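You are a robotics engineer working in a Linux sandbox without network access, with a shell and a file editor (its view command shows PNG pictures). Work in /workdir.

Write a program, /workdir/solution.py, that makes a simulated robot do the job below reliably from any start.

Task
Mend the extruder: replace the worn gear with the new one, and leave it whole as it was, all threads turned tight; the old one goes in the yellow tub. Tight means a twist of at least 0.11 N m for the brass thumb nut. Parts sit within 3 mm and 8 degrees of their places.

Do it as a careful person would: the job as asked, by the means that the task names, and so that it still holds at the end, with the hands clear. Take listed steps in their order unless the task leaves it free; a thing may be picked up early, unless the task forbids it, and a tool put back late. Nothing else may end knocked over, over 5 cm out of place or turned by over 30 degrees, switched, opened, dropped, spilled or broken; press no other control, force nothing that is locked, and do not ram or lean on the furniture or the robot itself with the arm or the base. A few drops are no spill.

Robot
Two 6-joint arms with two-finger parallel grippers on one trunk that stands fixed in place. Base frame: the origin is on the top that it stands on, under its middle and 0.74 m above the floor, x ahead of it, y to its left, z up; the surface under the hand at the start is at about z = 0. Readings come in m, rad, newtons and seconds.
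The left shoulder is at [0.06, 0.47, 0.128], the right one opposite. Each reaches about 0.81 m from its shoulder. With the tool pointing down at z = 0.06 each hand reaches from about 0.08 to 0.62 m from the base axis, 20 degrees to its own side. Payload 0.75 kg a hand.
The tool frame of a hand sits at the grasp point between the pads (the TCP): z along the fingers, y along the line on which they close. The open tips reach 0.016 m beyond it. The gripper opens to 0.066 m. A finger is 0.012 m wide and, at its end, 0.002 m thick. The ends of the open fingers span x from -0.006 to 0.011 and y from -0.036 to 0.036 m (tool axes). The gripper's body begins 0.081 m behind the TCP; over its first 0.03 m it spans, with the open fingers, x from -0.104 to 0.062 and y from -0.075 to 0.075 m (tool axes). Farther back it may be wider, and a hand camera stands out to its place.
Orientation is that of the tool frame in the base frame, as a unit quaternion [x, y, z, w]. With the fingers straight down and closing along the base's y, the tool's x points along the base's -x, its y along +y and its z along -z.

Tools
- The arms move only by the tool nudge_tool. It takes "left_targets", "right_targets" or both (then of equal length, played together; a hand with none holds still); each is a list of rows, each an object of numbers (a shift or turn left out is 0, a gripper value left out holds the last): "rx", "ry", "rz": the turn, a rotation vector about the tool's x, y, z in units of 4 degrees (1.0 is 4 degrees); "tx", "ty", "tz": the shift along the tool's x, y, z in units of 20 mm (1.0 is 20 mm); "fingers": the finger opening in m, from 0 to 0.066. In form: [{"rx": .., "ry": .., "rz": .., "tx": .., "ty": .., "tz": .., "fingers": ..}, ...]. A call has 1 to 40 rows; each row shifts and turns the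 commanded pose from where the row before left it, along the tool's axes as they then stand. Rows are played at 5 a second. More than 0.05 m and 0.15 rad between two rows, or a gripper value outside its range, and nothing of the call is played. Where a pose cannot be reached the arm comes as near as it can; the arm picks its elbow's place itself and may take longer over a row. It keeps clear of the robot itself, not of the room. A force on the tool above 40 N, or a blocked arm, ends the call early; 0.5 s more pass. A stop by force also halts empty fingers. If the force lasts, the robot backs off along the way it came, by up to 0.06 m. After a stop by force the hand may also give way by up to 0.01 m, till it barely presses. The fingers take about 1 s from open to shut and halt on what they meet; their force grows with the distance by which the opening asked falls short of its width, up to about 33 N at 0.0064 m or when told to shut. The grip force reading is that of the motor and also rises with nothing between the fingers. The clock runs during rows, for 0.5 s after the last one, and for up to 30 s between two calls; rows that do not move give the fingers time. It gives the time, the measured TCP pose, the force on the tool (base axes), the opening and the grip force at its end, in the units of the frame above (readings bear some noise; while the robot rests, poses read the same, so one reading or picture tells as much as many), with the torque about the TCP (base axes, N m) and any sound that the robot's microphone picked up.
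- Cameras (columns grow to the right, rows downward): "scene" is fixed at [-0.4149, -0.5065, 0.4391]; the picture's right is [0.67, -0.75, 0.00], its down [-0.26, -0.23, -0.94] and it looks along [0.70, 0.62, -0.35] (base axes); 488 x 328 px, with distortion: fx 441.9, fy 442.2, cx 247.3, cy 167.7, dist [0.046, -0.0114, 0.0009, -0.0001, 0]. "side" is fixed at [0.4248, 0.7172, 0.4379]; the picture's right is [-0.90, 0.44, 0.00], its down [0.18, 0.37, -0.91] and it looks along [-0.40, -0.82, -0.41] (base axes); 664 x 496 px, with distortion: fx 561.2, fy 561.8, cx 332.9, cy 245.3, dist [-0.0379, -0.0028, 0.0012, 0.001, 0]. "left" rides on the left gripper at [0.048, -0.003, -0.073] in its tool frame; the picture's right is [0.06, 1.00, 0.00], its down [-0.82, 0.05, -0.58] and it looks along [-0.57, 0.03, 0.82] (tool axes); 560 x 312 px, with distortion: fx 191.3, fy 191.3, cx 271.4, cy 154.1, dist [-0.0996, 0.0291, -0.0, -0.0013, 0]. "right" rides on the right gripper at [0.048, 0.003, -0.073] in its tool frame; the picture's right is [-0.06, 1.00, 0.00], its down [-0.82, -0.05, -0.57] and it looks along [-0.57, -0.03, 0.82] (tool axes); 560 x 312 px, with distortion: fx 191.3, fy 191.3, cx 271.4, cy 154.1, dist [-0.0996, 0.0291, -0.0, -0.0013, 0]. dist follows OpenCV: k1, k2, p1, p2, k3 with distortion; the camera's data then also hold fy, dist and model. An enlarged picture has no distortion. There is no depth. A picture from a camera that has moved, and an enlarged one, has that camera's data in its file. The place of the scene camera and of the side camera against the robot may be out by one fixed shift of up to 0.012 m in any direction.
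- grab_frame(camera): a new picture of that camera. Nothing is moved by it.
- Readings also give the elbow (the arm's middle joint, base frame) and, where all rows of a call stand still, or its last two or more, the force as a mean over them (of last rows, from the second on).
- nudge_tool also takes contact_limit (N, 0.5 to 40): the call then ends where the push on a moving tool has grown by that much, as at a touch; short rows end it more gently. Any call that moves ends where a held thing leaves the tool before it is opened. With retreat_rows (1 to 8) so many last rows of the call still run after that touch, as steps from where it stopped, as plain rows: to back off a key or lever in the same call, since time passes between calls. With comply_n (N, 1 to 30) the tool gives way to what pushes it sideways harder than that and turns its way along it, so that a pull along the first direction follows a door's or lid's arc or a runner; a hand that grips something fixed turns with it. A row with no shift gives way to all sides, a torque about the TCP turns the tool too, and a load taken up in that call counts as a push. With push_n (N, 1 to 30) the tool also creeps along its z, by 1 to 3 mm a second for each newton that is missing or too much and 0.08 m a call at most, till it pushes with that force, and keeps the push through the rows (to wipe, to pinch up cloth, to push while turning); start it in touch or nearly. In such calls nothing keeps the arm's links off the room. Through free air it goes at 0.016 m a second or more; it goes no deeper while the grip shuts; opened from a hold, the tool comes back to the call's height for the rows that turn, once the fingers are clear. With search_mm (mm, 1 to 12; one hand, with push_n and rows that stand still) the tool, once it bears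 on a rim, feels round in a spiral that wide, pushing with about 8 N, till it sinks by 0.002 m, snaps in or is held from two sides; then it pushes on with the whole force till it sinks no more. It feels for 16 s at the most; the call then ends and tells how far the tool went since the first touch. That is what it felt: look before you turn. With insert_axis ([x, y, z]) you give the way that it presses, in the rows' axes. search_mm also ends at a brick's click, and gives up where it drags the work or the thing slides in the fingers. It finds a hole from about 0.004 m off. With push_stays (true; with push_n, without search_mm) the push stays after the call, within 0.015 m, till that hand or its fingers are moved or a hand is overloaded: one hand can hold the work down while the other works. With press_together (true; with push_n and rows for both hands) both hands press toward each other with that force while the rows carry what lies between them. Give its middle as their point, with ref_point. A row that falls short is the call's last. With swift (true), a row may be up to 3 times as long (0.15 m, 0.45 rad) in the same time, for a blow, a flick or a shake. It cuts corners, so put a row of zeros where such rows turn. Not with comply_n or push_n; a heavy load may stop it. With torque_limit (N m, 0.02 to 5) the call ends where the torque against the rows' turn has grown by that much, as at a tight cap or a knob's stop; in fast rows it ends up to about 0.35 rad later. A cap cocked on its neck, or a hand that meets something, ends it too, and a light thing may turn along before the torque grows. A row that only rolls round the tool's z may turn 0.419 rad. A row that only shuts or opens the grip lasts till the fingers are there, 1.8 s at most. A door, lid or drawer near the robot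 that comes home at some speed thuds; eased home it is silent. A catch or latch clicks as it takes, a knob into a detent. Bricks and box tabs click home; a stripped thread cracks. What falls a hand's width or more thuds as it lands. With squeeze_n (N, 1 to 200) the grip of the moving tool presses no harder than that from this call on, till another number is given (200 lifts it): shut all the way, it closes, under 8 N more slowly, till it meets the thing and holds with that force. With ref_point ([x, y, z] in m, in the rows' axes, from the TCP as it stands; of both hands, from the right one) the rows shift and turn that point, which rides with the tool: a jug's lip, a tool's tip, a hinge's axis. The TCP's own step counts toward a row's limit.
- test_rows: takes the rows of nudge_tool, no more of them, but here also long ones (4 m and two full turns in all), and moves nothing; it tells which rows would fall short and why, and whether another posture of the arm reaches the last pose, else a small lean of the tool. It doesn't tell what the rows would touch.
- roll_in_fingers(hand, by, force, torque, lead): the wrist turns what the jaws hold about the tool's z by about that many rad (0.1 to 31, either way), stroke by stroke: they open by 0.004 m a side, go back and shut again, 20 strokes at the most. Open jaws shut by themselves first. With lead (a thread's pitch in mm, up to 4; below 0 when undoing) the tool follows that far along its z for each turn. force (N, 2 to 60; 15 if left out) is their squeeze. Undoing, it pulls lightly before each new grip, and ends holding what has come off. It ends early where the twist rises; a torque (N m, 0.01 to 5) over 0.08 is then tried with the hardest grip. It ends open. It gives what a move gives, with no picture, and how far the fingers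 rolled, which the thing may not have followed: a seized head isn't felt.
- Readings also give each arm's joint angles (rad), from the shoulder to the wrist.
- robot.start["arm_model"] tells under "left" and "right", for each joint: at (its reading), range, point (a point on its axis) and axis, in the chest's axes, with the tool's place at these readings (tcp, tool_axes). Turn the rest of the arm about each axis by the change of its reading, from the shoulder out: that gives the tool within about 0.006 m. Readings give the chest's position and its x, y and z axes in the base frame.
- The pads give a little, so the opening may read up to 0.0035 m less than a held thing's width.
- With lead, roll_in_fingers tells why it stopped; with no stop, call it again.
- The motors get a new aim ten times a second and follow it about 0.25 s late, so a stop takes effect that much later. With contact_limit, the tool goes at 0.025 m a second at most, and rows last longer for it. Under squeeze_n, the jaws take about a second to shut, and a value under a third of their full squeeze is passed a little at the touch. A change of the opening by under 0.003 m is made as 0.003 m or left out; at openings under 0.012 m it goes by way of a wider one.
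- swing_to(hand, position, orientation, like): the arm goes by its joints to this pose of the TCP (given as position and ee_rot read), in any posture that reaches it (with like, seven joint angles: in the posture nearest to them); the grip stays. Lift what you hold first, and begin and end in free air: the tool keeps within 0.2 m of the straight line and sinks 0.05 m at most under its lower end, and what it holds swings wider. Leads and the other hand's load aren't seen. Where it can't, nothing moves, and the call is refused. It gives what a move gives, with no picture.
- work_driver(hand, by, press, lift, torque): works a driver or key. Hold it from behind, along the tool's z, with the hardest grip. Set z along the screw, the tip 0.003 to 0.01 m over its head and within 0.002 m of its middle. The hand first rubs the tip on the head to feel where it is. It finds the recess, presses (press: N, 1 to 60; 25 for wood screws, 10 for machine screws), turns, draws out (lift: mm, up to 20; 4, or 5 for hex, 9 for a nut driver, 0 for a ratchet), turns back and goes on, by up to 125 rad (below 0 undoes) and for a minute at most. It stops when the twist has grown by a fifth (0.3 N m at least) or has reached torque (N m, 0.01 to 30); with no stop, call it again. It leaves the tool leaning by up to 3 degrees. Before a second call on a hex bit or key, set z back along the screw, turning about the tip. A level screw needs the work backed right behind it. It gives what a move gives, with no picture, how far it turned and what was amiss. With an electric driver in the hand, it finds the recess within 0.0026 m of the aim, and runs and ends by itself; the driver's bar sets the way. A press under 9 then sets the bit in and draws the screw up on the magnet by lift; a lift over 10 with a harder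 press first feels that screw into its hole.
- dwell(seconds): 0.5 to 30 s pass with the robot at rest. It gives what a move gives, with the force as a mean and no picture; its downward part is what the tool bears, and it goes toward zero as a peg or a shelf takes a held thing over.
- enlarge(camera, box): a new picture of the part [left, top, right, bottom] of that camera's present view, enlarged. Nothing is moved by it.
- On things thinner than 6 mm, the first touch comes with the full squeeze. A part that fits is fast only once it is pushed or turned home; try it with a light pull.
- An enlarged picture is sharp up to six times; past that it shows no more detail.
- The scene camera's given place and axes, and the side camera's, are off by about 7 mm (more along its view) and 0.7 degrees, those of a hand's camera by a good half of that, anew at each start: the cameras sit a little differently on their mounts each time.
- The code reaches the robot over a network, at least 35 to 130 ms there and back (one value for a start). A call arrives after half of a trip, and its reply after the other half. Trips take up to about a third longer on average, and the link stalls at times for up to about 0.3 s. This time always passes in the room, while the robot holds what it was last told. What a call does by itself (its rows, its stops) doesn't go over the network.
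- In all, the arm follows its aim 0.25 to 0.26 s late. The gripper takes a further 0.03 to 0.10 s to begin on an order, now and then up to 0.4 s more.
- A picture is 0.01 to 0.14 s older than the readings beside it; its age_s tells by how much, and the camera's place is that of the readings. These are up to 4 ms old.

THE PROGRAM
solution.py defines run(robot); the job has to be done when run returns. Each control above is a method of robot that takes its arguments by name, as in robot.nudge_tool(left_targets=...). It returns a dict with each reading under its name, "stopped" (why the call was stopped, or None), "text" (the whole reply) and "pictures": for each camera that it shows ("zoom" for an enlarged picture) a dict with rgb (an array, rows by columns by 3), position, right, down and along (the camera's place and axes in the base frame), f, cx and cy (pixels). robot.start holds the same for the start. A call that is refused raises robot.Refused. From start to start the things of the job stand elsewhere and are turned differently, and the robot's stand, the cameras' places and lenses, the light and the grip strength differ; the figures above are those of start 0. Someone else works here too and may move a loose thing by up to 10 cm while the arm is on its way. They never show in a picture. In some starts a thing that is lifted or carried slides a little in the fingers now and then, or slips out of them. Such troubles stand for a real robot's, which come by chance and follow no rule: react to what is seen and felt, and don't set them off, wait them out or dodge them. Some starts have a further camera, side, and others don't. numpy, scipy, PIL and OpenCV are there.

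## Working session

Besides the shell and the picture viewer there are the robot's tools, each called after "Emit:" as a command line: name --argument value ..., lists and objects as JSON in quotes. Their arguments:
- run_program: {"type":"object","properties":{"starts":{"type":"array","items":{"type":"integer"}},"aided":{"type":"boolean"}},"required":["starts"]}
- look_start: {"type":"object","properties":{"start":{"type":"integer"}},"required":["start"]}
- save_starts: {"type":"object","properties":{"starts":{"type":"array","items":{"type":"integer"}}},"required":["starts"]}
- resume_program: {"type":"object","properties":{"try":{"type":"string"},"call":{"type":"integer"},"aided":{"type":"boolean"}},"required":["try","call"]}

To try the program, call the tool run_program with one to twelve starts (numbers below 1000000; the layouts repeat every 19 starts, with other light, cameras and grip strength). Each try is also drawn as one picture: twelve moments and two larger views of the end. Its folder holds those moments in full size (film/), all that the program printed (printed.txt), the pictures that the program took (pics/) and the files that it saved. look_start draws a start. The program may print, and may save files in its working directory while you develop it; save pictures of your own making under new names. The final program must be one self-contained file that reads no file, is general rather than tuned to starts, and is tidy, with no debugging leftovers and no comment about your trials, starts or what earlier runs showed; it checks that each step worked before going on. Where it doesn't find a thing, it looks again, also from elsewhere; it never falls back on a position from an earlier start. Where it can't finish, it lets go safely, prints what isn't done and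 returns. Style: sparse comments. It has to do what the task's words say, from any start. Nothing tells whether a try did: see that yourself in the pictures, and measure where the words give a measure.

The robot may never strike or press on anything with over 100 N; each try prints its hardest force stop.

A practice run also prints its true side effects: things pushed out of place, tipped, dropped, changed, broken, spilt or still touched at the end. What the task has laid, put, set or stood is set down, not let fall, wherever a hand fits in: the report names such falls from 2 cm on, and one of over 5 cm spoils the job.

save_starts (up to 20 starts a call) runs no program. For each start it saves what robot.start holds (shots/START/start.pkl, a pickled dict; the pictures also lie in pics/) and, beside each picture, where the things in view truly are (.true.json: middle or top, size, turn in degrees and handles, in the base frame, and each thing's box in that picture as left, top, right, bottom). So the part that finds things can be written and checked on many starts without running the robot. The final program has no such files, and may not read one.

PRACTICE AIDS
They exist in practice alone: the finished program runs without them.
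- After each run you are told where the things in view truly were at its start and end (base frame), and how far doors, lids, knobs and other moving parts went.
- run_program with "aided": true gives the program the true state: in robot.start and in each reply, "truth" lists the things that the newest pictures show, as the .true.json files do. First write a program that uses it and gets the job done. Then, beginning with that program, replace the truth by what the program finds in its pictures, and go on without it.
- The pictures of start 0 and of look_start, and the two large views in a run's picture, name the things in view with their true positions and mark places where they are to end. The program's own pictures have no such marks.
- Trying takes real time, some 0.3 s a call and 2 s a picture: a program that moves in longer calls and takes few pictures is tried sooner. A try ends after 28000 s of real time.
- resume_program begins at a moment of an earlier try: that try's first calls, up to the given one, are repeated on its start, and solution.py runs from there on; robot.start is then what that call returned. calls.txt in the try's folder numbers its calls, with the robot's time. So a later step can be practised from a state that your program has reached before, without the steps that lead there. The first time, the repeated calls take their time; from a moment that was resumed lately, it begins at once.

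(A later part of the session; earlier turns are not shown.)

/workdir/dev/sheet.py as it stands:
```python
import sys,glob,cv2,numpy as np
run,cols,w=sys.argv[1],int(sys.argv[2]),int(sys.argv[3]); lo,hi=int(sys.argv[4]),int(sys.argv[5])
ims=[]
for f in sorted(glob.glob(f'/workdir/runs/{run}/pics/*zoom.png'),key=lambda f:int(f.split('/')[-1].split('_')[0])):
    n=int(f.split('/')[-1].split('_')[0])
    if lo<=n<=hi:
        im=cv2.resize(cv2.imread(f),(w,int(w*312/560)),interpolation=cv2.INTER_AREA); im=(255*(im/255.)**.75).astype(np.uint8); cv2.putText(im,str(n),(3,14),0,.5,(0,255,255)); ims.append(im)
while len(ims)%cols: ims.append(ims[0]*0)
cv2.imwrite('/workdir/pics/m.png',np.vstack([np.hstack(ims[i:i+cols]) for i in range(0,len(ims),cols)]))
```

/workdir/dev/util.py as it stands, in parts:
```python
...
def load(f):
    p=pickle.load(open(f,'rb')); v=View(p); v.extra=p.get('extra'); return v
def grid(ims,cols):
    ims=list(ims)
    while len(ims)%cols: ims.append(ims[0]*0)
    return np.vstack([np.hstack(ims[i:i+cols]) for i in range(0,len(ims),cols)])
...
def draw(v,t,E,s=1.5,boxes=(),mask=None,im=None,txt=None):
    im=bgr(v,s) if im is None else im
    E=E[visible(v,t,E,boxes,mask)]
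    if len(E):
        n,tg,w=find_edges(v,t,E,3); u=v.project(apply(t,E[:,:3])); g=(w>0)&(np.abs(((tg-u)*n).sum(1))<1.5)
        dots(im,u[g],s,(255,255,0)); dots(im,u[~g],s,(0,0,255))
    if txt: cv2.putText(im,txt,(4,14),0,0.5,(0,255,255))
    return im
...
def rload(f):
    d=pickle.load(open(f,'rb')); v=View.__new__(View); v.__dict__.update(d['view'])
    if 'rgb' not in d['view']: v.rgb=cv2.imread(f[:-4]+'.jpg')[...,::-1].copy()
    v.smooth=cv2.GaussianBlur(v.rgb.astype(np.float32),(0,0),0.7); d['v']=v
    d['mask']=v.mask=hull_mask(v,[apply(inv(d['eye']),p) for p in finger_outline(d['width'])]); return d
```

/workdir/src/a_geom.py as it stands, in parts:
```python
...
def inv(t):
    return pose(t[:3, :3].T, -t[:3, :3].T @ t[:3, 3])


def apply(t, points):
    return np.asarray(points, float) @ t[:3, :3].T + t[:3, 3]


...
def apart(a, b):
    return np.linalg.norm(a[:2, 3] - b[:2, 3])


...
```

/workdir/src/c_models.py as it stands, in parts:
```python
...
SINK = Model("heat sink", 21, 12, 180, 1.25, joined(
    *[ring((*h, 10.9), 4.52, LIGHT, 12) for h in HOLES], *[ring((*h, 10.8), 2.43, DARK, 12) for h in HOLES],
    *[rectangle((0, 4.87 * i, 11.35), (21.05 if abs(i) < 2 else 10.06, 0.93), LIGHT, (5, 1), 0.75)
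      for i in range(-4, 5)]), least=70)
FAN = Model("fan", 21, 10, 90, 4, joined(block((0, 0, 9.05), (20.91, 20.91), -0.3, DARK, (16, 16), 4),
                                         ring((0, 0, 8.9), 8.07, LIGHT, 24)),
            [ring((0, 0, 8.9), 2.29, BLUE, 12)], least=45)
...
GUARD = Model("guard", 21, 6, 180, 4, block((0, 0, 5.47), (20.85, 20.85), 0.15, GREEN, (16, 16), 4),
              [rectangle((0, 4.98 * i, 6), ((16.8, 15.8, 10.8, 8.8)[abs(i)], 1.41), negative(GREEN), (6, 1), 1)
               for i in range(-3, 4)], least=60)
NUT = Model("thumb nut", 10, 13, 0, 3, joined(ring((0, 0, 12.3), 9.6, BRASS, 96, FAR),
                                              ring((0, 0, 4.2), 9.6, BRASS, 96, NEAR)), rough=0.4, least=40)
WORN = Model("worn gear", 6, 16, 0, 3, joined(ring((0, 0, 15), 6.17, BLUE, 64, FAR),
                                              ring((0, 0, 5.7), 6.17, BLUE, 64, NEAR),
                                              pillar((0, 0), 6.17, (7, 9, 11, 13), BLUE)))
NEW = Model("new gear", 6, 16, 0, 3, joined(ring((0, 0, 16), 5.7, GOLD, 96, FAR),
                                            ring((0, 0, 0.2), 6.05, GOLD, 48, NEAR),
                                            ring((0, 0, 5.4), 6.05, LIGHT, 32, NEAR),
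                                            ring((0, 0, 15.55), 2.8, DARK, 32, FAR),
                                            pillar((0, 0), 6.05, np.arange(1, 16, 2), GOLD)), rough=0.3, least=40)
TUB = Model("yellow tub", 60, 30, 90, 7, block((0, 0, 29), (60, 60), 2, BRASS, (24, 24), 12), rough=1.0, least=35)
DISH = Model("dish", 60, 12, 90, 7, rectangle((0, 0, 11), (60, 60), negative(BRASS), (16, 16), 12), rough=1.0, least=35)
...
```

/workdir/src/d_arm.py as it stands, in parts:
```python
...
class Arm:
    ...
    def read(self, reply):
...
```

```bash
cd /workdir && cat > dev/st5.py <<'E'
exec(open('/workdir/dev/util.py').read())
res=pickle.load(open('/workdir/dev/st4.pkl','rb'))
import collections
G=collections.defaultdict(list)
for r in res: G[(r[1],r[2] or (r[1]=='extruder' and r[3]))].append(r)
odd=[]
for k,R in sorted(G.items()):
    a=np.array([r[5][0][0] for r in R]); b=np.array([r[5][1][0] for r in R]); both=(a>.65)&(b>.65)
    h=95 if k[0]=='extruder' else 5
    d=np.array([np.linalg.norm(apply(r[5][0][1],(0,0,h))-apply(r[5][1][1],(0,0,h))) for r in R])
    print(k,len(R),'newly ok',((a<=.65)&(b>.65)).sum(),'newly rejected',((a>.65)&(b<=.65)).sum(),'share %+.3f'%(b-a)[both].mean(),'moved med %.2f p95 %.2f >1mm %d'%(np.median(d[both]),np.percentile(d[both],95),(d[both]>1).sum()))
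    for r,x,y,e in zip(R,a,b,d):
        if (x>.65)!=(y>.65) or (x>.65 and e>1.5 and y<x+0.03): odd.append('%s %.2f->%.2f moved %.1f off guess %.1f'%(r[0][14:-4],x,y,e,apart(r[5][1][1],r[4])))
print('\n'.join(odd))
K=np.array([r[6] for r in res if r[6]]); print(len(K),'rank old',np.bincount(K[:,0].astype(int)),'new',np.bincount(K[:,2].astype(int)),'lead',K[:,1].min(),K[:,3].min(),K[:,1].mean(),K[:,3].mean())
E
python3 dev/st5.py
```

```text
('dish', False) 19 newly ok 0 newly rejected 0 share +0.000 moved med 0.00 p95 0.00 >1mm 0
('extruder', False) 1141 newly ok 11 newly rejected 1 share +0.006 moved med 0.11 p95 0.51 >1mm 6
('extruder', True) 402 newly ok 10 newly rejected 1 share +0.015 moved med 0.26 p95 0.91 >1mm 17
('fan', False) 251 newly ok 1 newly rejected 0 share +0.002 moved med 0.00 p95 0.00 >1mm 0
('fan', True) 127 newly ok 0 newly rejected 0 share +0.002 moved med 0.00 p95 0.00 >1mm 0
('guard', False) 328 newly ok 11 newly rejected 0 share +0.010 moved med 0.00 p95 1.12 >1mm 9
('guard', True) 97 newly ok 0 newly rejected 0 share +0.007 moved med 0.00 p95 0.20 >1mm 0
('heat sink', False) 561 newly ok 0 newly rejected 0 share +0.000 moved med 0.00 p95 0.00 >1mm 0
('heat sink', True) 724 newly ok 1 newly rejected 0 share +0.001 moved med 0.00 p95 0.00 >1mm 0
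('new gear', False) 34 newly ok 0 newly rejected 0 share +0.000 moved med 0.00 p95 0.00 >1mm 0
('new gear', True) 20 newly ok 0 newly rejected 0 share +0.002 moved med 0.00 p95 0.02 >1mm 0
('thumb nut', False) 89 newly ok 0 newly rejected 0 share +0.001 moved med 0.00 p95 0.02 >1mm 0
('thumb nut', True) 65 newly ok 0 newly rejected 0 share +0.000 moved med 0.00 p95 0.00 >1mm 0
('worn gear', False) 10 newly ok 0 newly rejected 0 share +0.000 moved med 0.00 p95 0.00 >1mm 0
('worn gear', True) 7 newly ok 0 newly rejected 0 share +0.000 moved med 0.00 p95 0.00 >1mm 0
('yellow tub', False) 44 newly ok 0 newly rejected 0 share +0.000 moved med 0.00 p95 0.00 >1mm 0
027_start0/m069_extr 0.62->0.66 moved 0.3 off guess 0.8
028_start12/m067_extr 0.63->0.65 moved 0.6 off guess 0.6
029_start11/m067_extr 0.65->0.67 moved 0.8 off guess 0.5
029_start11/m070_extr 0.63->0.66 moved 0.8 off guess 0.7
029_start15/m063_extr 0.62->0.67 moved 0.5 off guess 0.3
029_start15/m227_extr 0.64->0.66 moved 0.3 off guess 0.3
034_start100/m063_extr 0.60->0.65 moved 1.8 off guess 0.0
034_start100/m203_extr 0.61->0.67 moved 0.5 off guess 0.7
034_start101/m013_extr 0.58->0.86 moved 4.9 off guess 5.3
034_start97/m004_extr 0.65->0.66 moved 0.0 off guess 15.6
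034_start97/m174_extr 0.65->0.65 moved 0.3 off guess 0.5
044_start134/m013_extr 0.29->0.81 moved 19.9 off guess 5.0
044_start145/m013_extr 0.81->0.82 moved 2.2 off guess 6.8
024_start60/m141_extr 0.58->0.83 moved 2.2 off guess 3.2
031_start96/m079_extr 0.53->0.77 moved 5.2 off guess 0.8
031_start96/m088_extr 0.69->0.65 moved 0.2 off guess 5.8
031_start96/m116_extr 0.00->0.80 moved 1.0 off guess 0.7
044_start134/m085_extr 0.00->0.75 moved 0.4 off guess 0.2
044_start134/m091_extr 0.77->0.80 moved 2.8 off guess 5.6
044_start134/m150_extr 0.65->0.88 moved 2.9 off guess 0.3
044_start145/m101_extr 0.00->0.72 moved 2.1 off guess 0.7
044_start145/m117_extr 0.64->0.68 moved 0.5 off guess 0.2
044_start145/m120_extr 0.61->0.73 moved 0.4 off guess 0.6
044_start145/m122_extr 0.60->0.71 moved 0.4 off guess 0.2
044_start145/m129_extr 0.74->0.77 moved 1.7 off guess 3.4
044_start145/m133_extr 0.62->0.69 moved 0.5 off guess 0.9
044_start145/m139_extr 0.75->0.77 moved 1.5 off guess 3.4
034_start100/m245_fan 0.00->0.69 moved 4.3 off guess 2.1
027_start2/m053_guar 0.40->0.91 moved 1.3 off guess 0.6
027_start3/m062_guar 0.41->0.93 moved 1.1 off guess 0.6
027_start7/m054_guar 0.39->0.90 moved 1.3 off guess 0.5
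028_start11/m066_guar 0.39->0.92 moved 1.3 off guess 0.5
028_start4/m206_guar 0.39->0.91 moved 1.1 off guess 0.8
028_start8/m058_guar 0.43->0.90 moved 1.3 off guess 0.4
029_start11/m057_guar 0.39->0.93 moved 1.3 off guess 0.4
029_start8/m050_guar 0.50->0.90 moved 1.5 off guess 0.8
034_start102/m053_guar 0.50->0.93 moved 1.5 off guess 0.1
034_start97/m059_guar 0.38->0.91 moved 1.1 off guess 0.6
034_start99/m073_guar 0.38->0.92 moved 1.1 off guess 0.9
034_start101/m102_heat 0.53->0.66 moved 1.1 off guess 0.2
61 rank old [61] new [61] lead 0.12348458605196216 0.11168366629194948 0.28212414613261366 0.28344999450746783
```

```bash
cd /workdir && grep -n -B6 -A3 "p245 fan" runs/034_start100/printed.txt | cut -c1-170; grep -n -B3 -A2 "p102 heat" runs/034_start101/printed.txt | cut -c1-170; cat > dev/sv2.py <<'E'
exec(open('/workdir/dev/util.py').read())
res={r[0][14:-4]:r for r in pickle.load(open('/workdir/dev/st4.pkl','rb'))}
MS={m.name:m for m in (NUT,SINK,FAN,GUARD,WORN,NEW,TUB,DISH)}
ims=[]
for a in sys.argv[1:]:
    r=res[a]; m=pickle.load(open(r[0],'rb')); v=rload(os.path.dirname(r[0])+'/p'+os.path.basename(r[0])[1:4]+'.pkl')['v']; M=MS[m['name']]
    boxes=M.boxes+[(inv(m['guess'])@t,lo,hi) for t,lo,hi in m['hiding']]
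    ims.append(draw(v,inv(v.pose)@r[5][1][1],M.edges,1.1,boxes,v.mask,txt=a))
cv2.imwrite('/workdir/pics/m.png',grid(ims,2))
E
python3 dev/sv2.py 034_start100/m245_fan 034_start101/m102_heat
```

```text
488-1355 c641  p243 examine (318.1 -94.4 5.0 y-0.0 t0.0) True 0.84 (317.6 -93.2 6.8 y-2.8 t39.6)
489-1355 c641 DROP fan p226-243 true [22. 75. 13.] t21 found [22. 76.  9.] t40
490-1355 c641 grasp_for fan R
491-1355 c641  -> right aside 35 lean -15 room [-17. -12.]
492-1355 c641 pick_up R fan (-0.5 0.0 19.6 y-0.0 t165.0)
493-1368 c645  p244 fan ok sh 0.93 n 77 (315.0 -91.5 6.7 y88.9 t24.4) d [ 1.62  2.08  1.73 14.99 -5.75 -0.96]
494:1370 c647  p245 fan FAIL sh 0.37 n 37 (311.7 -90.6 5.0 y88.6 t21.7) d [ 0.85  3.7  -0.21  2.97 -2.52 -0.42]
495-1370 c647  TROUBLE the fan can't be picked up
496-1370 c647 recover R fan
497-1375 c652  p247 examine (317.0 -93.5 5.0 y-0.0 t0.0) False 0.57 (319.3 -88.4 0.3 y-3.3 t39.3) | 0.00 (317.0 -92.5 9.9 y1.4 t9.0)
286- 623 c383 spot_for heat sink [L]
287- 623 c383  -> (280.0 240.0 0.0 y-76.3 t0.0)
288- 623 c383 set_down L (280.0 240.0 0.0 y-76.3 t0.0)
289: 631 c386  p102 heat sink FAIL sh 0.54 n 107 (277.8 247.8 127.6 y-165.9 t5.9) d [ 0.04 -1.34 -0.54 -6.2   0.68 -0.11]
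290- 636 c388    at (239.2 -27.4 3.2 y116.4 t0.7) F [-4.2  0.5 19.9]
291- 636 c388  release L
```

View /workdir/pics/m.png

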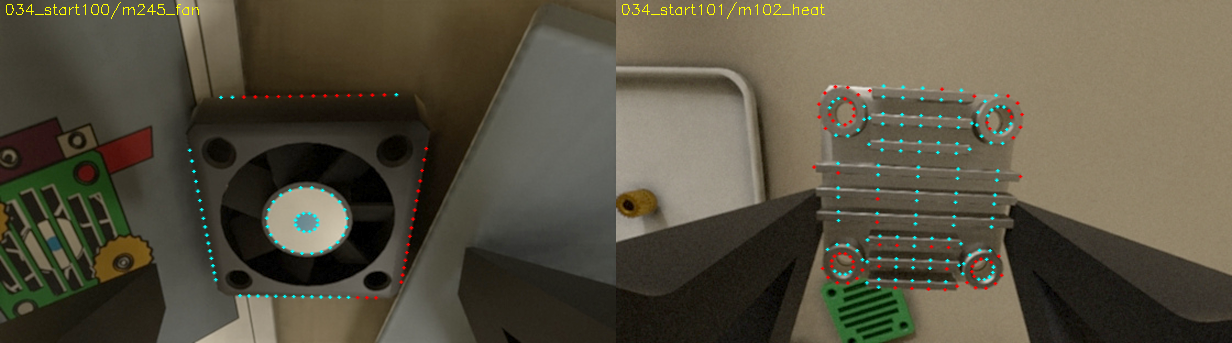

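```bash
cd /workdir && cat src/*.py > solution.py && python3 -c "exec(open('solution.py').read())" && diff dev/clean_039.py solution.py; awk 'length>120' solution.py | wc -l; cp solution.py dev/clean_045.py; cat > dev/ev.py <<'E'
import json,glob,os,sys
for d in sorted(sum((glob.glob('/workdir/runs/%s_*'%a) for a in sys.argv[1:]),[])):
    calls=[l.split()[-1] for l in open(d+'/calls.txt')]
    swings=[i+1 for i,c in enumerate(calls) if c=='swing_to' and i>1]
    triples=[i+1 for i in range(len(calls)-2) if calls[i:i+3]==['enlarge']*3]
    fs=sorted(glob.glob(d+'/pics/*_zoom.json'),key=lambda f:int(os.path.basename(f).split('_')[0]))
    high=[int(os.path.basename(f).split('_')[0]) for f in fs if json.load(open(f))['position'][2]>0.295]
    print(os.path.basename(d),len(calls),'printed',repr(open(d+'/printed.txt').read()[:200]),'swings',swings,'triples',triples,'high views',[h for h in high if h>66])
E
```

```text
104c104
< GOLD = (0.13, 0.9, -1.4)
---
> GOLD, SLATE = (0.13, 0.9, -1.4), (-1.35, 0, 1.7)
347c347,349
<     fit = Fit([(view, model.edges, view.mask)], t, (4, 3, 3), prior, boxes, model.rough, fit.pose)
---
>     # A shadow's edge can mislead the outline, so the guess itself is refined too.
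>     fit = max((Fit([(view, model.edges, view.mask)], t, (4, 3, 3), prior, boxes, model.rough, start)
>                for start in (fit.pose, inv(view.pose) @ guess)), key=lambda fit: fit.count)
470c472
< STAND_OUTLINE = joined(rectangle((0, 0, 9.1), (65.38, 50.32), BLUE, (30, 24), 4, FAR),
---
> STAND_OUTLINE = joined(rectangle((0, 0, 9.1), (65.38, 50.32), SLATE, (30, 24), 4, FAR),
0
```

Emit:
run_program --starts '[137,145,148,149,150,151,152,153,154,155,156,157]' --aided false

```text
start 137: the program ran to its end; ended at 1040 s after 727 calls; force stops 0; side effects: none; picture: runs/045_start137/film.png
truly, at the start (base frame, m): extruder motor middle [0.214, -0.04, 0.053], turned -102.0 degrees; idler lever middle [0.203, -0.053, 0.06], turned -102.0 degrees; aluminium spacer middle [0.202, -0.021, 0.06], turned -102.0 degrees; heat sink middle [0.214, -0.04, 0.076], turned -102.0 degrees; cooling fan middle [0.214, -0.04, 0.087], turned -102.0 degrees; fan guard middle [0.214, -0.04, 0.095], turned -102.0 degrees; new gear middle [0.289, 0.274, 0.012], turned -80.0 degrees; brass thumb nut middle [0.202, -0.021, 0.104], turned -102.0 degrees; brass thumb nut middle [0.226, -0.058, 0.104], turned -102.0 degrees; worn gear middle [0.214, -0.04, 0.06], turned -102.0 degrees; yellow tub top [0.245, -0.247, 0.004], turned -95.0 degrees; yellow tub middle [0.245, -0.247, 0.015], turned -95.0 degrees; extruder leaflet middle [0.49, -0.031, 0.133], turned -88.0 degrees; spare part dish middle [0.289, 0.274, 0.006], turned -80.0 degrees; teal t-shirt middle [0.407, -0.552, 0.048], its own corners (two of the hem, then the upper outer ends) [[0.313, -0.56, 0.007], [0.418, -0.533, 0.006], [0.327, -0.681, 0.016], [0.338, -0.493, 0.005]], the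 middle of its top edge [0.518, -0.585, 0.009], 12% lying open
truly, at the end (base frame, m): extruder motor middle [0.214, -0.041, 0.053], turned -103.0 degrees; idler lever middle [0.203, -0.054, 0.06], turned -103.0 degrees; aluminium spacer middle [0.203, -0.022, 0.06], turned -103.0 degrees; heat sink middle [0.215, -0.041, 0.076], turned -103.0 degrees; cooling fan middle [0.214, -0.04, 0.087], turned -103.0 degrees; fan guard middle [0.215, -0.041, 0.095], turned -103.0 degrees; new gear middle [0.215, -0.041, 0.06], turned -116.0 degrees; brass thumb nut middle [0.203, -0.022, 0.104], turned -179.0 degrees; brass thumb nut middle [0.226, -0.06, 0.104], turned 159.0 degrees; worn gear middle [0.247, -0.242, 0.012], turned -163.0 degrees; yellow tub top [0.246, -0.246, 0.004], turned -95.0 degrees; yellow tub middle [0.246, -0.246, 0.015], turned -95.0 degrees; spare part dish middle [0.289, 0.274, 0.006], turned -80.0 degrees; teal t-shirt middle [0.407, -0.552, 0.048], its own corners (two of the hem, then the upper outer ends) [[0.313, -0.56, 0.007], [0.418, -0.533, 0.006], [0.327, -0.681, 0.016], [0.338, -0.493, 0.005]], the middle of its top edge [0.518, -0.585, 0.009], 12% lying open; wash basket middle [0.415, -0.575, 0.043], turned -90.0 degrees

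start 145: the program ran to its end; ended at 830 s after 613 calls; force stops 0; side effects: none; picture: runs/045_start145/film.png
truly, at the start (base frame, m): extruder motor middle [0.139, -0.086, 0.053], turned -84.0 degrees; idler lever middle [0.133, -0.102, 0.06], turned -84.0 degrees; aluminium spacer middle [0.122, -0.072, 0.06], turned -84.0 degrees; heat sink middle [0.139, -0.086, 0.076], turned -84.0 degrees; cooling fan middle [0.139, -0.086, 0.087], turned -84.0 degrees; fan guard middle [0.139, -0.086, 0.095], turned -84.0 degrees; new gear middle [0.223, 0.251, 0.012], turned -110.0 degrees; brass thumb nut middle [0.122, -0.072, 0.104], turned -84.0 degrees; brass thumb nut middle [0.156, -0.1, 0.104], turned -84.0 degrees; yellow tub top [0.253, -0.291, 0.004], turned -97.0 degrees; teal t-shirt middle [0.407, -0.552, 0.048], its own corners (two of the hem, then the upper outer ends) [[0.313, -0.561, 0.007], [0.417, -0.534, 0.006], [0.326, -0.682, 0.016], [0.338, -0.493, 0.005]], the middle of its top edge [0.517, -0.585, 0.009], 12% lying open; wash basket middle [0.415, -0.575, 0.043], turned -90.0 degrees; yellow tub middle [0.253, -0.291, 0.015], turned -97.0 degrees; spare part dish middle [0.223, 0.251, 0.006], turned -110.0 degrees
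truly, at the end (base frame, m): extruder motor middle [0.139, -0.086, 0.053], turned -84.0 degrees; idler lever middle [0.133, -0.102, 0.06], turned -84.0 degrees; aluminium spacer middle [0.122, -0.072, 0.06], turned -84.0 degrees; heat sink middle [0.139, -0.086, 0.076], turned -84.0 degrees; cooling fan middle [0.139, -0.086, 0.087], turned -84.0 degrees; fan guard middle [0.139, -0.086, 0.095], turned -84.0 degrees; new gear middle [0.139, -0.086, 0.06], turned -82.0 degrees; brass thumb nut middle [0.122, -0.072, 0.104], turned -125.0 degrees; brass thumb nut middle [0.156, -0.1, 0.104], turned -145.0 degrees; worn gear middle [0.254, -0.288, 0.012], turned -173.0 degrees; yellow tub top [0.253, -0.291, 0.004], turned -97.0 degrees; yellow tub middle [0.253, -0.291, 0.015], turned -97.0 degrees; spare part dish middle [0.223, 0.251, 0.006], turned -110.0 degrees; teal t-shirt middle [0.407, -0.552, 0.048], its own corners (two of the hem, then the upper outer ends) [[0.313, -0.561, 0.007], [0.417, -0.534, 0.006], [0.326, -0.682, 0.016], [0.338, -0.493, 0.005]], the middle of its top edge [0.517, -0.585, 0.009], 12% lying open; wash basket middle [0.415, -0.575, 0.043], turned -90.0 degrees

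start 148: the program ran to its end; ended at 846 s after 607 calls; force stops 0; side effects: none; picture: runs/045_start148/film.png
truly, at the start (base frame, m): extruder motor middle [0.208, 0.029, 0.053], turned -141.0 degrees; idler lever middle [0.191, 0.025, 0.06], turned -141.0 degrees; aluminium spacer middle [0.21, 0.05, 0.06], turned -141.0 degrees; heat sink middle [0.208, 0.029, 0.076], turned -141.0 degrees; cooling fan middle [0.208, 0.029, 0.087], turned -141.0 degrees; fan guard middle [0.208, 0.029, 0.095], turned -141.0 degrees; new gear middle [0.228, 0.2, 0.012], turned -85.0 degrees; brass thumb nut middle [0.21, 0.05, 0.104], turned -141.0 degrees; brass thumb nut middle [0.205, 0.007, 0.104], turned -141.0 degrees; worn gear middle [0.208, 0.029, 0.06], turned -141.0 degrees; yellow tub top [0.234, -0.229, 0.004], turned -78.0 degrees; extruder leaflet middle [0.494, -0.062, 0.133], turned -101.0 degrees; spare part dish middle [0.228, 0.2, 0.006], turned -85.0 degrees; yellow tub middle [0.234, -0.229, 0.015], turned -78.0 degrees
truly, at the end (base frame, m): extruder motor middle [0.204, 0.03, 0.053], turned -144.0 degrees; idler lever middle [0.187, 0.027, 0.06], turned -144.0 degrees; aluminium spacer middle [0.207, 0.052, 0.06], turned -144.0 degrees; heat sink middle [0.204, 0.029, 0.076], turned -144.0 degrees; cooling fan middle [0.204, 0.03, 0.087], turned -145.0 degrees; fan guard middle [0.204, 0.03, 0.095], turned -145.0 degrees; new gear middle [0.204, 0.03, 0.06], turned -142.0 degrees; brass thumb nut middle [0.207, 0.052, 0.104], turned 85.0 degrees; brass thumb nut middle [0.2, 0.008, 0.104], turned 63.0 degrees; worn gear middle [0.237, -0.226, 0.012], turned -159.0 degrees; yellow tub top [0.235, -0.228, 0.004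], turned -78.0 degrees; yellow tub middle [0.235, -0.228, 0.015], turned -78.0 degrees; spare part dish middle [0.228, 0.2, 0.006], turned -85.0 degrees; teal t-shirt middle [0.407, -0.552, 0.048], its own corners (two of the hem, then the upper outer ends) [[0.313, -0.561, 0.007], [0.417, -0.534, 0.006], [0.326, -0.682, 0.016], [0.338, -0.493, 0.005]], the middle of its top edge [0.517, -0.585, 0.009], 12% lying open; wash basket middle [0.415, -0.575, 0.043], turned -90.0 degrees

start 149: the program ran to its end; ended at 841 s after 620 calls; force stops 0; side effects: none; picture: runs/045_start149/film.png
truly, at the start (base frame, m): extruder motor middle [0.262, 0.004, 0.053], turned -96.0 degrees; idler lever middle [0.253, -0.01, 0.06], turned -96.0 degrees; aluminium spacer middle [0.248, 0.021, 0.06], turned -96.0 degrees; heat sink middle [0.262, 0.004, 0.076], turned -96.0 degrees; cooling fan middle [0.262, 0.004, 0.087], turned -96.0 degrees; fan guard middle [0.262, 0.004, 0.095], turned -96.0 degrees; new gear middle [0.224, 0.326, 0.012], turned -127.0 degrees; brass thumb nut middle [0.248, 0.021, 0.104], turned -96.0 degrees; brass thumb nut middle [0.275, -0.013, 0.104], turned -96.0 degrees; worn gear middle [0.262, 0.004, 0.06], turned -96.0 degrees; yellow tub top [0.168, -0.173, 0.004], turned -71.0 degrees; extruder leaflet middle [0.449, 0.023, 0.133], turned -92.0 degrees; yellow tub middle [0.168, -0.173, 0.015], turned -71.0 degrees; spare part dish middle [0.224, 0.326, 0.006], turned -127.0 degrees; teal t-shirt middle [0.357, -0.502, 0.048], its own corners (two of the hem, then the upper outer ends) [[0.263, -0.511, 0.007], [0.367, -0.484, 0.006], [0.276, -0.632, 0.016], [0.288, -0.443, 0.005]], the middle of its top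 edge [0.467, -0.535, 0.009], 12% lying open
truly, at the end (base frame, m): extruder motor middle [0.263, 0.006, 0.053], turned -94.0 degrees; idler lever middle [0.255, -0.009, 0.06], turned -94.0 degrees; aluminium spacer middle [0.249, 0.023, 0.06], turned -94.0 degrees; heat sink middle [0.264, 0.006, 0.076], turned -95.0 degrees; cooling fan middle [0.264, 0.006, 0.087], turned -95.0 degrees; fan guard middle [0.264, 0.006, 0.095], turned -95.0 degrees; new gear middle [0.263, 0.006, 0.06], turned -152.0 degrees; brass thumb nut middle [0.249, 0.023, 0.104], turned -175.0 degrees; brass thumb nut middle [0.278, -0.011, 0.104], turned 158.0 degrees; worn gear middle [0.17, -0.17, 0.012], turned -148.0 degrees; yellow tub top [0.169, -0.171, 0.004], turned -71.0 degrees; spare part dish middle [0.224, 0.326, 0.006], turned -127.0 degrees; teal t-shirt middle [0.357, -0.502, 0.048], its own corners (two of the hem, then the upper outer ends) [[0.263, -0.511, 0.007], [0.367, -0.484, 0.006], [0.276, -0.632, 0.016], [0.288, -0.443, 0.005]], the middle of its top edge [0.467, -0.535, 0.009], 12% lying open; wash basket middle [0.365, -0.525, 0.043], turned -90.0 degrees; yellow tub middle [0.169, -0.171, 0.015], turned -71.0 degrees

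start 150: the program ran to its end; ended at 816 s after 619 calls; force stops 0; side effects: none; picture: runs/045_start150/film.png
truly, at the start (base frame, m): extruder motor middle [0.236, -0.04, 0.053], turned -111.0 degrees; idler lever middle [0.223, -0.052, 0.06], turned -111.0 degrees; aluminium spacer middle [0.227, -0.02, 0.06], turned -111.0 degrees; heat sink middle [0.236, -0.04, 0.076], turned -111.0 degrees; cooling fan middle [0.236, -0.04, 0.087], turned -111.0 degrees; fan guard middle [0.236, -0.04, 0.095], turned -111.0 degrees; new gear middle [0.14, 0.269, 0.012], turned -122.0 degrees; brass thumb nut middle [0.227, -0.02, 0.104], turned -111.0 degrees; brass thumb nut middle [0.245, -0.06, 0.104], turned -111.0 degrees; yellow tub top [0.175, -0.246, 0.004], turned -65.0 degrees; extruder leaflet middle [0.42, -0.02, 0.133], turned -91.0 degrees; yellow tub middle [0.175, -0.246, 0.015], turned -65.0 degrees; spare part dish middle [0.14, 0.269, 0.006], turned -122.0 degrees; teal t-shirt middle [0.307, -0.552, 0.048], its own corners (two of the hem, then the upper outer ends) [[0.213, -0.561, 0.007], [0.318, -0.533, 0.006], [0.227, -0.681, 0.016], [0.238, -0.493, 0.005]], the middle of its top edge [0.418, -0.585, 0.009], 12% lying open
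truly, at the end (base frame, m): extruder motor middle [0.236, -0.042, 0.053], turned -112.0 degrees; idler lever middle [0.223, -0.053, 0.06], turned -112.0 degrees; aluminium spacer middle [0.228, -0.021, 0.06], turned -112.0 degrees; heat sink middle [0.236, -0.042, 0.076], turned -112.0 degrees; cooling fan middle [0.236, -0.042, 0.087], turned -112.0 degrees; fan guard middle [0.237, -0.042, 0.095], turned -112.0 degrees; new gear middle [0.236, -0.042, 0.06], turned -125.0 degrees; brass thumb nut middle [0.228, -0.022, 0.104], turned -155.0 degrees; brass thumb nut middle [0.245, -0.062, 0.104], turned -153.0 degrees; worn gear middle [0.174, -0.24, 0.012], turned -149.0 degrees; yellow tub top [0.176, -0.245, 0.004], turned -65.0 degrees; spare part dish middle [0.14, 0.269, 0.006], turned -122.0 degrees; teal t-shirt middle [0.307, -0.552, 0.048], its own corners (two of the hem, then the upper outer ends) [[0.213, -0.561, 0.007], [0.318, -0.533, 0.006], [0.227, -0.681, 0.016], [0.238, -0.493, 0.005]], the middle of its top edge [0.418, -0.585, 0.009], 12% lying open; yellow tub middle [0.176, -0.245, 0.015], turned -65.0 degrees; wash basket middle [0.315, -0.575, 0.043], turned -90.0 degrees

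start 151: the program ran to its end; ended at 888 s after 678 calls; force stops 0; side effects: none; picture: runs/045_start151/film.png
truly, at the start (base frame, m): extruder motor middle [0.198, 0.048, 0.053], turned -60.0 degrees; idler lever middle [0.2, 0.031, 0.06], turned -60.0 degrees; aluminium spacer middle [0.177, 0.054, 0.06], turned -60.0 degrees; heat sink middle [0.198, 0.048, 0.076], turned -60.0 degrees; cooling fan middle [0.198, 0.048, 0.087], turned -60.0 degrees; fan guard middle [0.198, 0.048, 0.095], turned -60.0 degrees; new gear middle [0.206, 0.286, 0.012], turned -58.0 degrees; brass thumb nut middle [0.177, 0.054, 0.104], turned -60.0 degrees; brass thumb nut middle [0.22, 0.042, 0.104], turned -60.0 degrees; worn gear middle [0.198, 0.048, 0.06], turned -60.0 degrees; yellow tub top [0.185, -0.241, 0.004], turned -82.0 degrees; extruder leaflet middle [0.41, 0.0, 0.133], turned -92.0 degrees; spare part dish middle [0.206, 0.286, 0.006], turned -58.0 degrees; yellow tub middle [0.185, -0.241, 0.015], turned -82.0 degrees
truly, at the end (base frame, m): extruder motor middle [0.198, 0.048, 0.053], turned -60.0 degrees; idler lever middle [0.199, 0.031, 0.06], turned -60.0 degrees; aluminium spacer middle [0.177, 0.054, 0.06], turned -60.0 degrees; heat sink middle [0.198, 0.048, 0.076], turned -60.0 degrees; cooling fan middle [0.198, 0.048, 0.087], turned -60.0 degrees; fan guard middle [0.198, 0.048, 0.095], turned -60.0 degrees; new gear middle [0.198, 0.048, 0.06], turned -28.0 degrees; brass thumb nut middle [0.177, 0.054, 0.104], turned -92.0 degrees; brass thumb nut middle [0.219, 0.042, 0.104], turned -136.0 degrees; worn gear middle [0.188, -0.236, 0.012], turned -153.0 degrees; yellow tub top [0.185, -0.24, 0.004], turned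 -82.0 degrees; spare part dish middle [0.206, 0.286, 0.006], turned -58.0 degrees; teal t-shirt middle [0.307, -0.552, 0.048], its own corners (two of the hem, then the upper outer ends) [[0.213, -0.561, 0.007], [0.318, -0.533, 0.006], [0.227, -0.681, 0.016], [0.238, -0.493, 0.005]], the middle of its top edge [0.418, -0.585, 0.009], 12% lying open; yellow tub middle [0.185, -0.24, 0.015], turned -82.0 degrees; wash basket middle [0.315, -0.575, 0.043], turned -90.0 degrees

start 152: the program ran to its end; ended at 900 s after 640 calls; force stops 0; side effects: none; picture: runs/045_start152/film.png
truly, at the start (base frame, m): extruder motor middle [0.184, -0.008, 0.053], turned -44.0 degrees; idler lever middle [0.19, -0.024, 0.06], turned -44.0 degrees; aluminium spacer middle [0.162, -0.008, 0.06], turned -44.0 degrees; heat sink middle [0.184, -0.008, 0.076], turned -44.0 degrees; cooling fan middle [0.184, -0.008, 0.087], turned -44.0 degrees; fan guard middle [0.184, -0.008, 0.095], turned -44.0 degrees; new gear middle [0.281, 0.289, 0.012], turned -87.0 degrees; brass thumb nut middle [0.162, -0.008, 0.104], turned -44.0 degrees; brass thumb nut middle [0.206, -0.007, 0.104], turned -44.0 degrees; worn gear middle [0.184, -0.008, 0.06], turned -44.0 degrees; yellow tub top [0.196, -0.211, 0.004], turned -97.0 degrees; extruder leaflet middle [0.424, -0.04, 0.133], turned -96.0 degrees; spare part dish middle [0.281, 0.289, 0.006], turned -87.0 degrees; yellow tub middle [0.196, -0.211, 0.015], turned -97.0 degrees
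truly, at the end (base frame, m): extruder motor middle [0.184, -0.008, 0.053], turned -44.0 degrees; idler lever middle [0.19, -0.024, 0.06], turned -44.0 degrees; aluminium spacer middle [0.162, -0.008, 0.06], turned -44.0 degrees; heat sink middle [0.184, -0.008, 0.076], turned -44.0 degrees; cooling fan middle [0.184, -0.008, 0.087], turned -44.0 degrees; fan guard middle [0.184, -0.008, 0.095], turned -44.0 degrees; new gear middle [0.184, -0.008, 0.06], turned -71.0 degrees; brass thumb nut middle [0.162, -0.008, 0.104], turned -168.0 degrees; brass thumb nut middle [0.206, -0.007, 0.104], turned -41.0 degrees; worn gear middle [0.198, -0.206, 0.012], turned -150.0 degrees; yellow tub top [0.196, -0.21, 0.004], turned -97.0 degrees; teal t-shirt middle [0.357, -0.502, 0.048], its own corners (two of the hem, then the upper outer ends) [[0.263, -0.511, 0.007], [0.368, -0.483, 0.006], [0.277, -0.631, 0.016], [0.288, -0.443, 0.005]], the middle of its top edge [0.468, -0.535, 0.009], 12% lying open; spare part dish middle [0.281, 0.289, 0.006], turned -87.0 degrees; yellow tub middle [0.196, -0.21, 0.015], turned -97.0 degrees; wash basket middle [0.365, -0.525, 0.043], turned -90.0 degrees

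start 153: the program ran to its end; ended at 852 s after 625 calls; force stops 0; side effects: none; picture: runs/045_start153/film.png
truly, at the start (base frame, m): extruder motor middle [0.153, -0.081, 0.053], turned -45.0 degrees; idler lever middle [0.159, -0.097, 0.06], turned -45.0 degrees; aluminium spacer middle [0.131, -0.081, 0.06], turned -45.0 degrees; heat sink middle [0.153, -0.081, 0.076], turned -45.0 degrees; cooling fan middle [0.153, -0.081, 0.087], turned -45.0 degrees; fan guard middle [0.153, -0.081, 0.095], turned -45.0 degrees; new gear middle [0.348, 0.275, 0.012], turned -91.0 degrees; brass thumb nut middle [0.131, -0.081, 0.104], turned -45.0 degrees; brass thumb nut middle [0.175, -0.081, 0.104], turned -45.0 degrees; worn gear middle [0.153, -0.081, 0.06], turned -45.0 degrees; yellow tub top [0.313, -0.285, 0.004], turned -99.0 degrees; yellow tub middle [0.313, -0.285, 0.015], turned -99.0 degrees; extruder leaflet middle [0.585, -0.052, 0.133], turned -93.0 degrees; spare part dish middle [0.348, 0.275, 0.006], turned -91.0 degrees
truly, at the end (base frame, m): extruder motor middle [0.152, -0.082, 0.053], turned -44.0 degrees; idler lever middle [0.158, -0.098, 0.06], turned -44.0 degrees; aluminium spacer middle [0.13, -0.082, 0.06], turned -44.0 degrees; heat sink middle [0.152, -0.081, 0.076], turned -44.0 degrees; cooling fan middle [0.152, -0.081, 0.087], turned -44.0 degrees; fan guard middle [0.152, -0.082, 0.095], turned -44.0 degrees; new gear middle [0.152, -0.082, 0.06], turned -41.0 degrees; brass thumb nut middle [0.13, -0.082, 0.104], turned -54.0 degrees; brass thumb nut middle [0.174, -0.081, 0.104], turned -40.0 degrees; worn gear middle [0.316, -0.281, 0.012], turned -177.0 degrees; yellow tub top [0.313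, -0.285, 0.004], turned -99.0 degrees; yellow tub middle [0.313, -0.285, 0.015], turned -99.0 degrees; spare part dish middle [0.348, 0.275, 0.006], turned -91.0 degrees; teal t-shirt middle [0.507, -0.552, 0.048], its own corners (two of the hem, then the upper outer ends) [[0.413, -0.56, 0.007], [0.518, -0.533, 0.006], [0.427, -0.681, 0.016], [0.438, -0.493, 0.005]], the middle of its top edge [0.618, -0.584, 0.009], 12% lying open; wash basket middle [0.515, -0.575, 0.043], turned -90.0 degrees

start 154: the program ran to its end; ended at 878 s after 629 calls; force stops 0; side effects: none; picture: runs/045_start154/film.png
truly, at the start (base frame, m): extruder motor middle [0.245, -0.084, 0.053], turned -124.0 degrees; idler lever middle [0.23, -0.093, 0.06], turned -124.0 degrees; aluminium spacer middle [0.24, -0.063, 0.06], turned -124.0 degrees; heat sink middle [0.245, -0.084, 0.076], turned -124.0 degrees; cooling fan middle [0.245, -0.084, 0.087], turned -124.0 degrees; fan guard middle [0.245, -0.084, 0.095], turned -124.0 degrees; new gear middle [0.241, 0.195, 0.012], turned -128.0 degrees; brass thumb nut middle [0.24, -0.063, 0.104], turned -124.0 degrees; brass thumb nut middle [0.249, -0.106, 0.104], turned -124.0 degrees; worn gear middle [0.245, -0.084, 0.06], turned -124.0 degrees; yellow tub top [0.238, -0.277, 0.004], turned -107.0 degrees; yellow tub middle [0.238, -0.277, 0.015], turned -107.0 degrees; extruder leaflet middle [0.453, -0.077, 0.133], turned -90.0 degrees; spare part dish middle [0.241, 0.195, 0.006], turned -128.0 degrees; teal t-shirt middle [0.357, -0.602, 0.048], its own corners (two of the hem, then the upper outer ends) [[0.263, -0.611, 0.007], [0.367, -0.584, 0.006], [0.276, -0.732, 0.016], [0.288, -0.543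, 0.005]], the middle of its top edge [0.467, -0.635, 0.009], 12% lying open; wash basket middle [0.365, -0.625, 0.043], turned -90.0 degrees
truly, at the end (base frame, m): extruder motor middle [0.245, -0.084, 0.053], turned -124.0 degrees; idler lever middle [0.23, -0.093, 0.06], turned -124.0 degrees; aluminium spacer middle [0.24, -0.063, 0.06], turned -124.0 degrees; heat sink middle [0.245, -0.084, 0.076], turned -124.0 degrees; cooling fan middle [0.244, -0.084, 0.087], turned -124.0 degrees; fan guard middle [0.245, -0.084, 0.095], turned -124.0 degrees; new gear middle [0.245, -0.085, 0.06], turned -121.0 degrees; brass thumb nut middle [0.24, -0.063, 0.104], turned 175.0 degrees; brass thumb nut middle [0.249, -0.106, 0.104], turned 171.0 degrees; worn gear middle [0.239, -0.273, 0.012], turned -166.0 degrees; yellow tub top [0.239, -0.276, 0.004], turned -107.0 degrees; yellow tub middle [0.239, -0.276, 0.015], turned -107.0 degrees; spare part dish middle [0.241, 0.195, 0.006], turned -128.0 degrees; teal t-shirt middle [0.357, -0.602, 0.048], its own corners (two of the hem, then the upper outer ends) [[0.263, -0.611, 0.007], [0.367, -0.584, 0.006], [0.276, -0.732, 0.016], [0.288, -0.543, 0.005]], the middle of its top edge [0.467, -0.635, 0.009], 12% lying open; wash basket middle [0.365, -0.625, 0.043], turned -90.0 degrees; extruder leaflet middle [0.453, -0.077, 0.133], turned -90.0 degrees

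start 155: the program ran to its end; ended at 866 s after 640 calls; force stops 0; side effects: none; picture: runs/045_start155/film.png
truly, at the start (base frame, m): extruder motor middle [0.287, -0.065, 0.053], turned -71.0 degrees; idler lever middle [0.285, -0.082, 0.06], turned -71.0 degrees; aluminium spacer middle [0.268, -0.055, 0.06], turned -71.0 degrees; heat sink middle [0.287, -0.065, 0.076], turned -71.0 degrees; cooling fan middle [0.287, -0.065, 0.087], turned -71.0 degrees; fan guard middle [0.287, -0.065, 0.095], turned -71.0 degrees; new gear middle [0.247, 0.238, 0.012], turned -81.0 degrees; brass thumb nut middle [0.268, -0.055, 0.104], turned -71.0 degrees; brass thumb nut middle [0.307, -0.075, 0.104], turned -71.0 degrees; worn gear middle [0.287, -0.065, 0.06], turned -71.0 degrees; yellow tub top [0.334, -0.258, 0.004], turned -96.0 degrees; extruder leaflet middle [0.506, 0.057, 0.133], turned -84.0 degrees; yellow tub middle [0.334, -0.258, 0.015], turned -96.0 degrees; spare part dish middle [0.247, 0.238, 0.006], turned -81.0 degrees; teal t-shirt middle [0.407, -0.552, 0.048], its own corners (two of the hem, then the upper outer ends) [[0.313, -0.561, 0.007], [0.417, -0.534, 0.006], [0.326, -0.682, 0.016], [0.338, -0.493, 0.005]], the middle of its top edge [0.517, -0.585, 0.009], 12% lying open
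truly, at the end (base frame, m): extruder motor middle [0.287, -0.065, 0.053], turned -71.0 degrees; idler lever middle [0.285, -0.083, 0.06], turned -71.0 degrees; aluminium spacer middle [0.268, -0.056, 0.06], turned -71.0 degrees; heat sink middle [0.288, -0.065, 0.076], turned -71.0 degrees; cooling fan middle [0.288, -0.066, 0.087], turned -71.0 degrees; fan guard middle [0.287, -0.065, 0.095], turned -71.0 degrees; new gear middle [0.287, -0.065, 0.06], turned -39.0 degrees; brass thumb nut middle [0.268, -0.056, 0.104], turned -86.0 degrees; brass thumb nut middle [0.307, -0.075, 0.104], turned -98.0 degrees; worn gear middle [0.336, -0.256, 0.012], turned -176.0 degrees; yellow tub top [0.335, -0.257, 0.004], turned -96.0 degrees; spare part dish middle [0.247, 0.238, 0.006], turned -81.0 degrees; yellow tub middle [0.335, -0.257, 0.015], turned -96.0 degrees; teal t-shirt middle [0.407, -0.552, 0.048], its own corners (two of the hem, then the upper outer ends) [[0.313, -0.561, 0.007], [0.417, -0.534, 0.006], [0.326, -0.682, 0.016], [0.338, -0.493, 0.005]], the middle of its top edge [0.517, -0.585, 0.009], 12% lying open; wash basket middle [0.415, -0.575, 0.043], turned -90.0 degrees

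start 156: the program ran to its end; ended at 1161 s after 796 calls; force stops 0; side effects: none; picture: runs/045_start156/film.png
truly, at the start (base frame, m): extruder motor middle [0.214, -0.04, 0.053], turned -102.0 degrees; idler lever middle [0.203, -0.053, 0.06], turned -102.0 degrees; aluminium spacer middle [0.202, -0.021, 0.06], turned -102.0 degrees; heat sink middle [0.214, -0.04, 0.076], turned -102.0 degrees; cooling fan middle [0.214, -0.04, 0.087], turned -102.0 degrees; fan guard middle [0.214, -0.04, 0.095], turned -102.0 degrees; new gear middle [0.289, 0.274, 0.012], turned -80.0 degrees; brass thumb nut middle [0.202, -0.021, 0.104], turned -102.0 degrees; brass thumb nut middle [0.226, -0.058, 0.104], turned -102.0 degrees; worn gear middle [0.214, -0.04, 0.06], turned -102.0 degrees; yellow tub top [0.245, -0.247, 0.004], turned -95.0 degrees; yellow tub middle [0.245, -0.247, 0.015], turned -95.0 degrees; extruder leaflet middle [0.49, -0.031, 0.133], turned -88.0 degrees; spare part dish middle [0.289, 0.274, 0.006], turned -80.0 degrees; teal t-shirt middle [0.407, -0.552, 0.048], its own corners (two of the hem, then the upper outer ends) [[0.313, -0.56, 0.007], [0.418, -0.533, 0.006], [0.327, -0.681, 0.016], [0.338, -0.493, 0.005]], the middle of its top edge [0.518, -0.585, 0.009], 12% lying open; wash basket middle [0.415, -0.575, 0.043], turned -90.0 degrees
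truly, at the end (base frame, m): extruder motor middle [0.214, -0.04, 0.053], turned -102.0 degrees; idler lever middle [0.203, -0.053, 0.06], turned -102.0 degrees; aluminium spacer middle [0.202, -0.021, 0.06], turned -102.0 degrees; heat sink middle [0.214, -0.04, 0.076], turned 77.0 degrees; cooling fan middle [0.214, -0.04, 0.087], turned -103.0 degrees; fan guard middle [0.214, -0.039, 0.095], turned -103.0 degrees; new gear middle [0.214, -0.04, 0.06], turned -114.0 degrees; brass thumb nut middle [0.202, -0.021, 0.104], turned -170.0 degrees; brass thumb nut middle [0.226, -0.058, 0.104], turned -158.0 degrees; worn gear middle [0.247, -0.242, 0.012], turned -164.0 degrees; yellow tub top [0.246, -0.245, 0.004], turned -95.0 degrees; spare part dish middle [0.289, 0.274, 0.006], turned -80.0 degrees; yellow tub middle [0.246, -0.245, 0.015], turned -95.0 degrees; teal t-shirt middle [0.407, -0.552, 0.048], its own corners (two of the hem, then the upper outer ends) [[0.313, -0.56, 0.007], [0.418, -0.533, 0.006], [0.327, -0.681, 0.016], [0.338, -0.493, 0.005]], the middle of its top edge [0.518, -0.585, 0.009], 12% lying open; wash basket middle [0.415, -0.575, 0.043], turned -90.0 degrees

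start 157: the program ran to its end; ended at 872 s after 666 calls; force stops 0; side effects: none; picture: runs/045_start157/film.png
truly, at the start (base frame, m): extruder motor middle [0.25, -0.054, 0.053], turned -102.0 degrees; idler lever middle [0.239, -0.067, 0.06], turned -102.0 degrees; aluminium spacer middle [0.238, -0.035, 0.06], turned -102.0 degrees; heat sink middle [0.25, -0.054, 0.076], turned -102.0 degrees; cooling fan middle [0.25, -0.054, 0.087], turned -102.0 degrees; fan guard middle [0.25, -0.054, 0.095], turned -102.0 degrees; new gear middle [0.128, 0.19, 0.012], turned -123.0 degrees; brass thumb nut middle [0.238, -0.035, 0.104], turned -102.0 degrees; brass thumb nut middle [0.262, -0.072, 0.104], turned -102.0 degrees; worn gear middle [0.25, -0.054, 0.06], turned -102.0 degrees; yellow tub top [0.225, -0.266, 0.004], turned -111.0 degrees; extruder leaflet middle [0.43, 0.005, 0.133], turned -90.0 degrees; yellow tub middle [0.225, -0.266, 0.015], turned -111.0 degrees; spare part dish middle [0.128, 0.19, 0.006], turned -123.0 degrees; teal t-shirt middle [0.307, -0.552, 0.048], its own corners (two of the hem, then the upper outer ends) [[0.213, -0.561, 0.007], [0.318, -0.533, 0.006], [0.227, -0.681, 0.016], [0.238, -0.493, 0.005]], the middle of its top edge [0.418, -0.585, 0.009], 12% lying open
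truly, at the end (base frame, m): extruder motor middle [0.25, -0.054, 0.053], turned -102.0 degrees; idler lever middle [0.239, -0.068, 0.06], turned -102.0 degrees; aluminium spacer middle [0.238, -0.036, 0.06], turned -102.0 degrees; heat sink middle [0.25, -0.054, 0.076], turned -102.0 degrees; cooling fan middle [0.25, -0.054, 0.087], turned -102.0 degrees; fan guard middle [0.25, -0.054, 0.095], turned -102.0 degrees; brass thumb nut middle [0.238, -0.036, 0.104], turned -158.0 degrees; brass thumb nut middle [0.262, -0.073, 0.104], turned -169.0 degrees; worn gear middle [0.225, -0.262, 0.012], turned -167.0 degrees; yellow tub top [0.225, -0.265, 0.004], turned -111.0 degrees; yellow tub middle [0.225, -0.265, 0.015], turned -111.0 degrees; teal t-shirt middle [0.307, -0.552, 0.048], its own corners (two of the hem, then the upper outer ends) [[0.213, -0.561, 0.007], [0.318, -0.533, 0.006], [0.227, -0.681, 0.016], [0.238, -0.493, 0.005]], the middle of its top edge [0.418, -0.585, 0.009], 12% lying open; wash basket middle [0.315, -0.575, 0.043], turned -90.0 degrees; spare part dish middle [0.128, 0.19, 0.006], turned -123.0 degrees
```

```bash
cd /workdir && python3 dev/ev.py 045
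```

```text
045_start137 727 printed '' swings [] triples [320, 324] high views [365, 366, 367, 370, 371, 372]
045_start145 613 printed '' swings [] triples [] high views [276, 277]
045_start148 607 printed '' swings [] triples [] high views []
045_start149 620 printed '' swings [] triples [] high views [284, 285]
045_start150 619 printed '' swings [] triples [] high views [330, 331, 443, 444]
045_start151 678 printed '' swings [] triples [] high views [459, 460]
045_start152 640 printed '' swings [] triples [] high views []
045_start153 625 printed '' swings [] triples [] high views []
045_start154 629 printed '' swings [] triples [] high views []
045_start155 640 printed '' swings [] triples [] high views []
045_start156 796 printed '' swings [367] triples [323] high views [367, 368, 369, 418, 419, 479, 480]
045_start157 666 printed '' swings [] triples [] high views []
```

```bash
cd /workdir && python3 dev/sheet.py 045_start156 6 200 355 500 && cp pics/m.png pics/a.png && python3 dev/sheet.py 045_start157 6 200 318 385 && cp pics/m.png pics/b.png; python3 -c "
import cv2;print(cv2.imread('pics/a.png').shape,cv2.imread('pics/b.png').shape)"
```

```text
(666, 1200, 3) (333, 1200, 3)
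```

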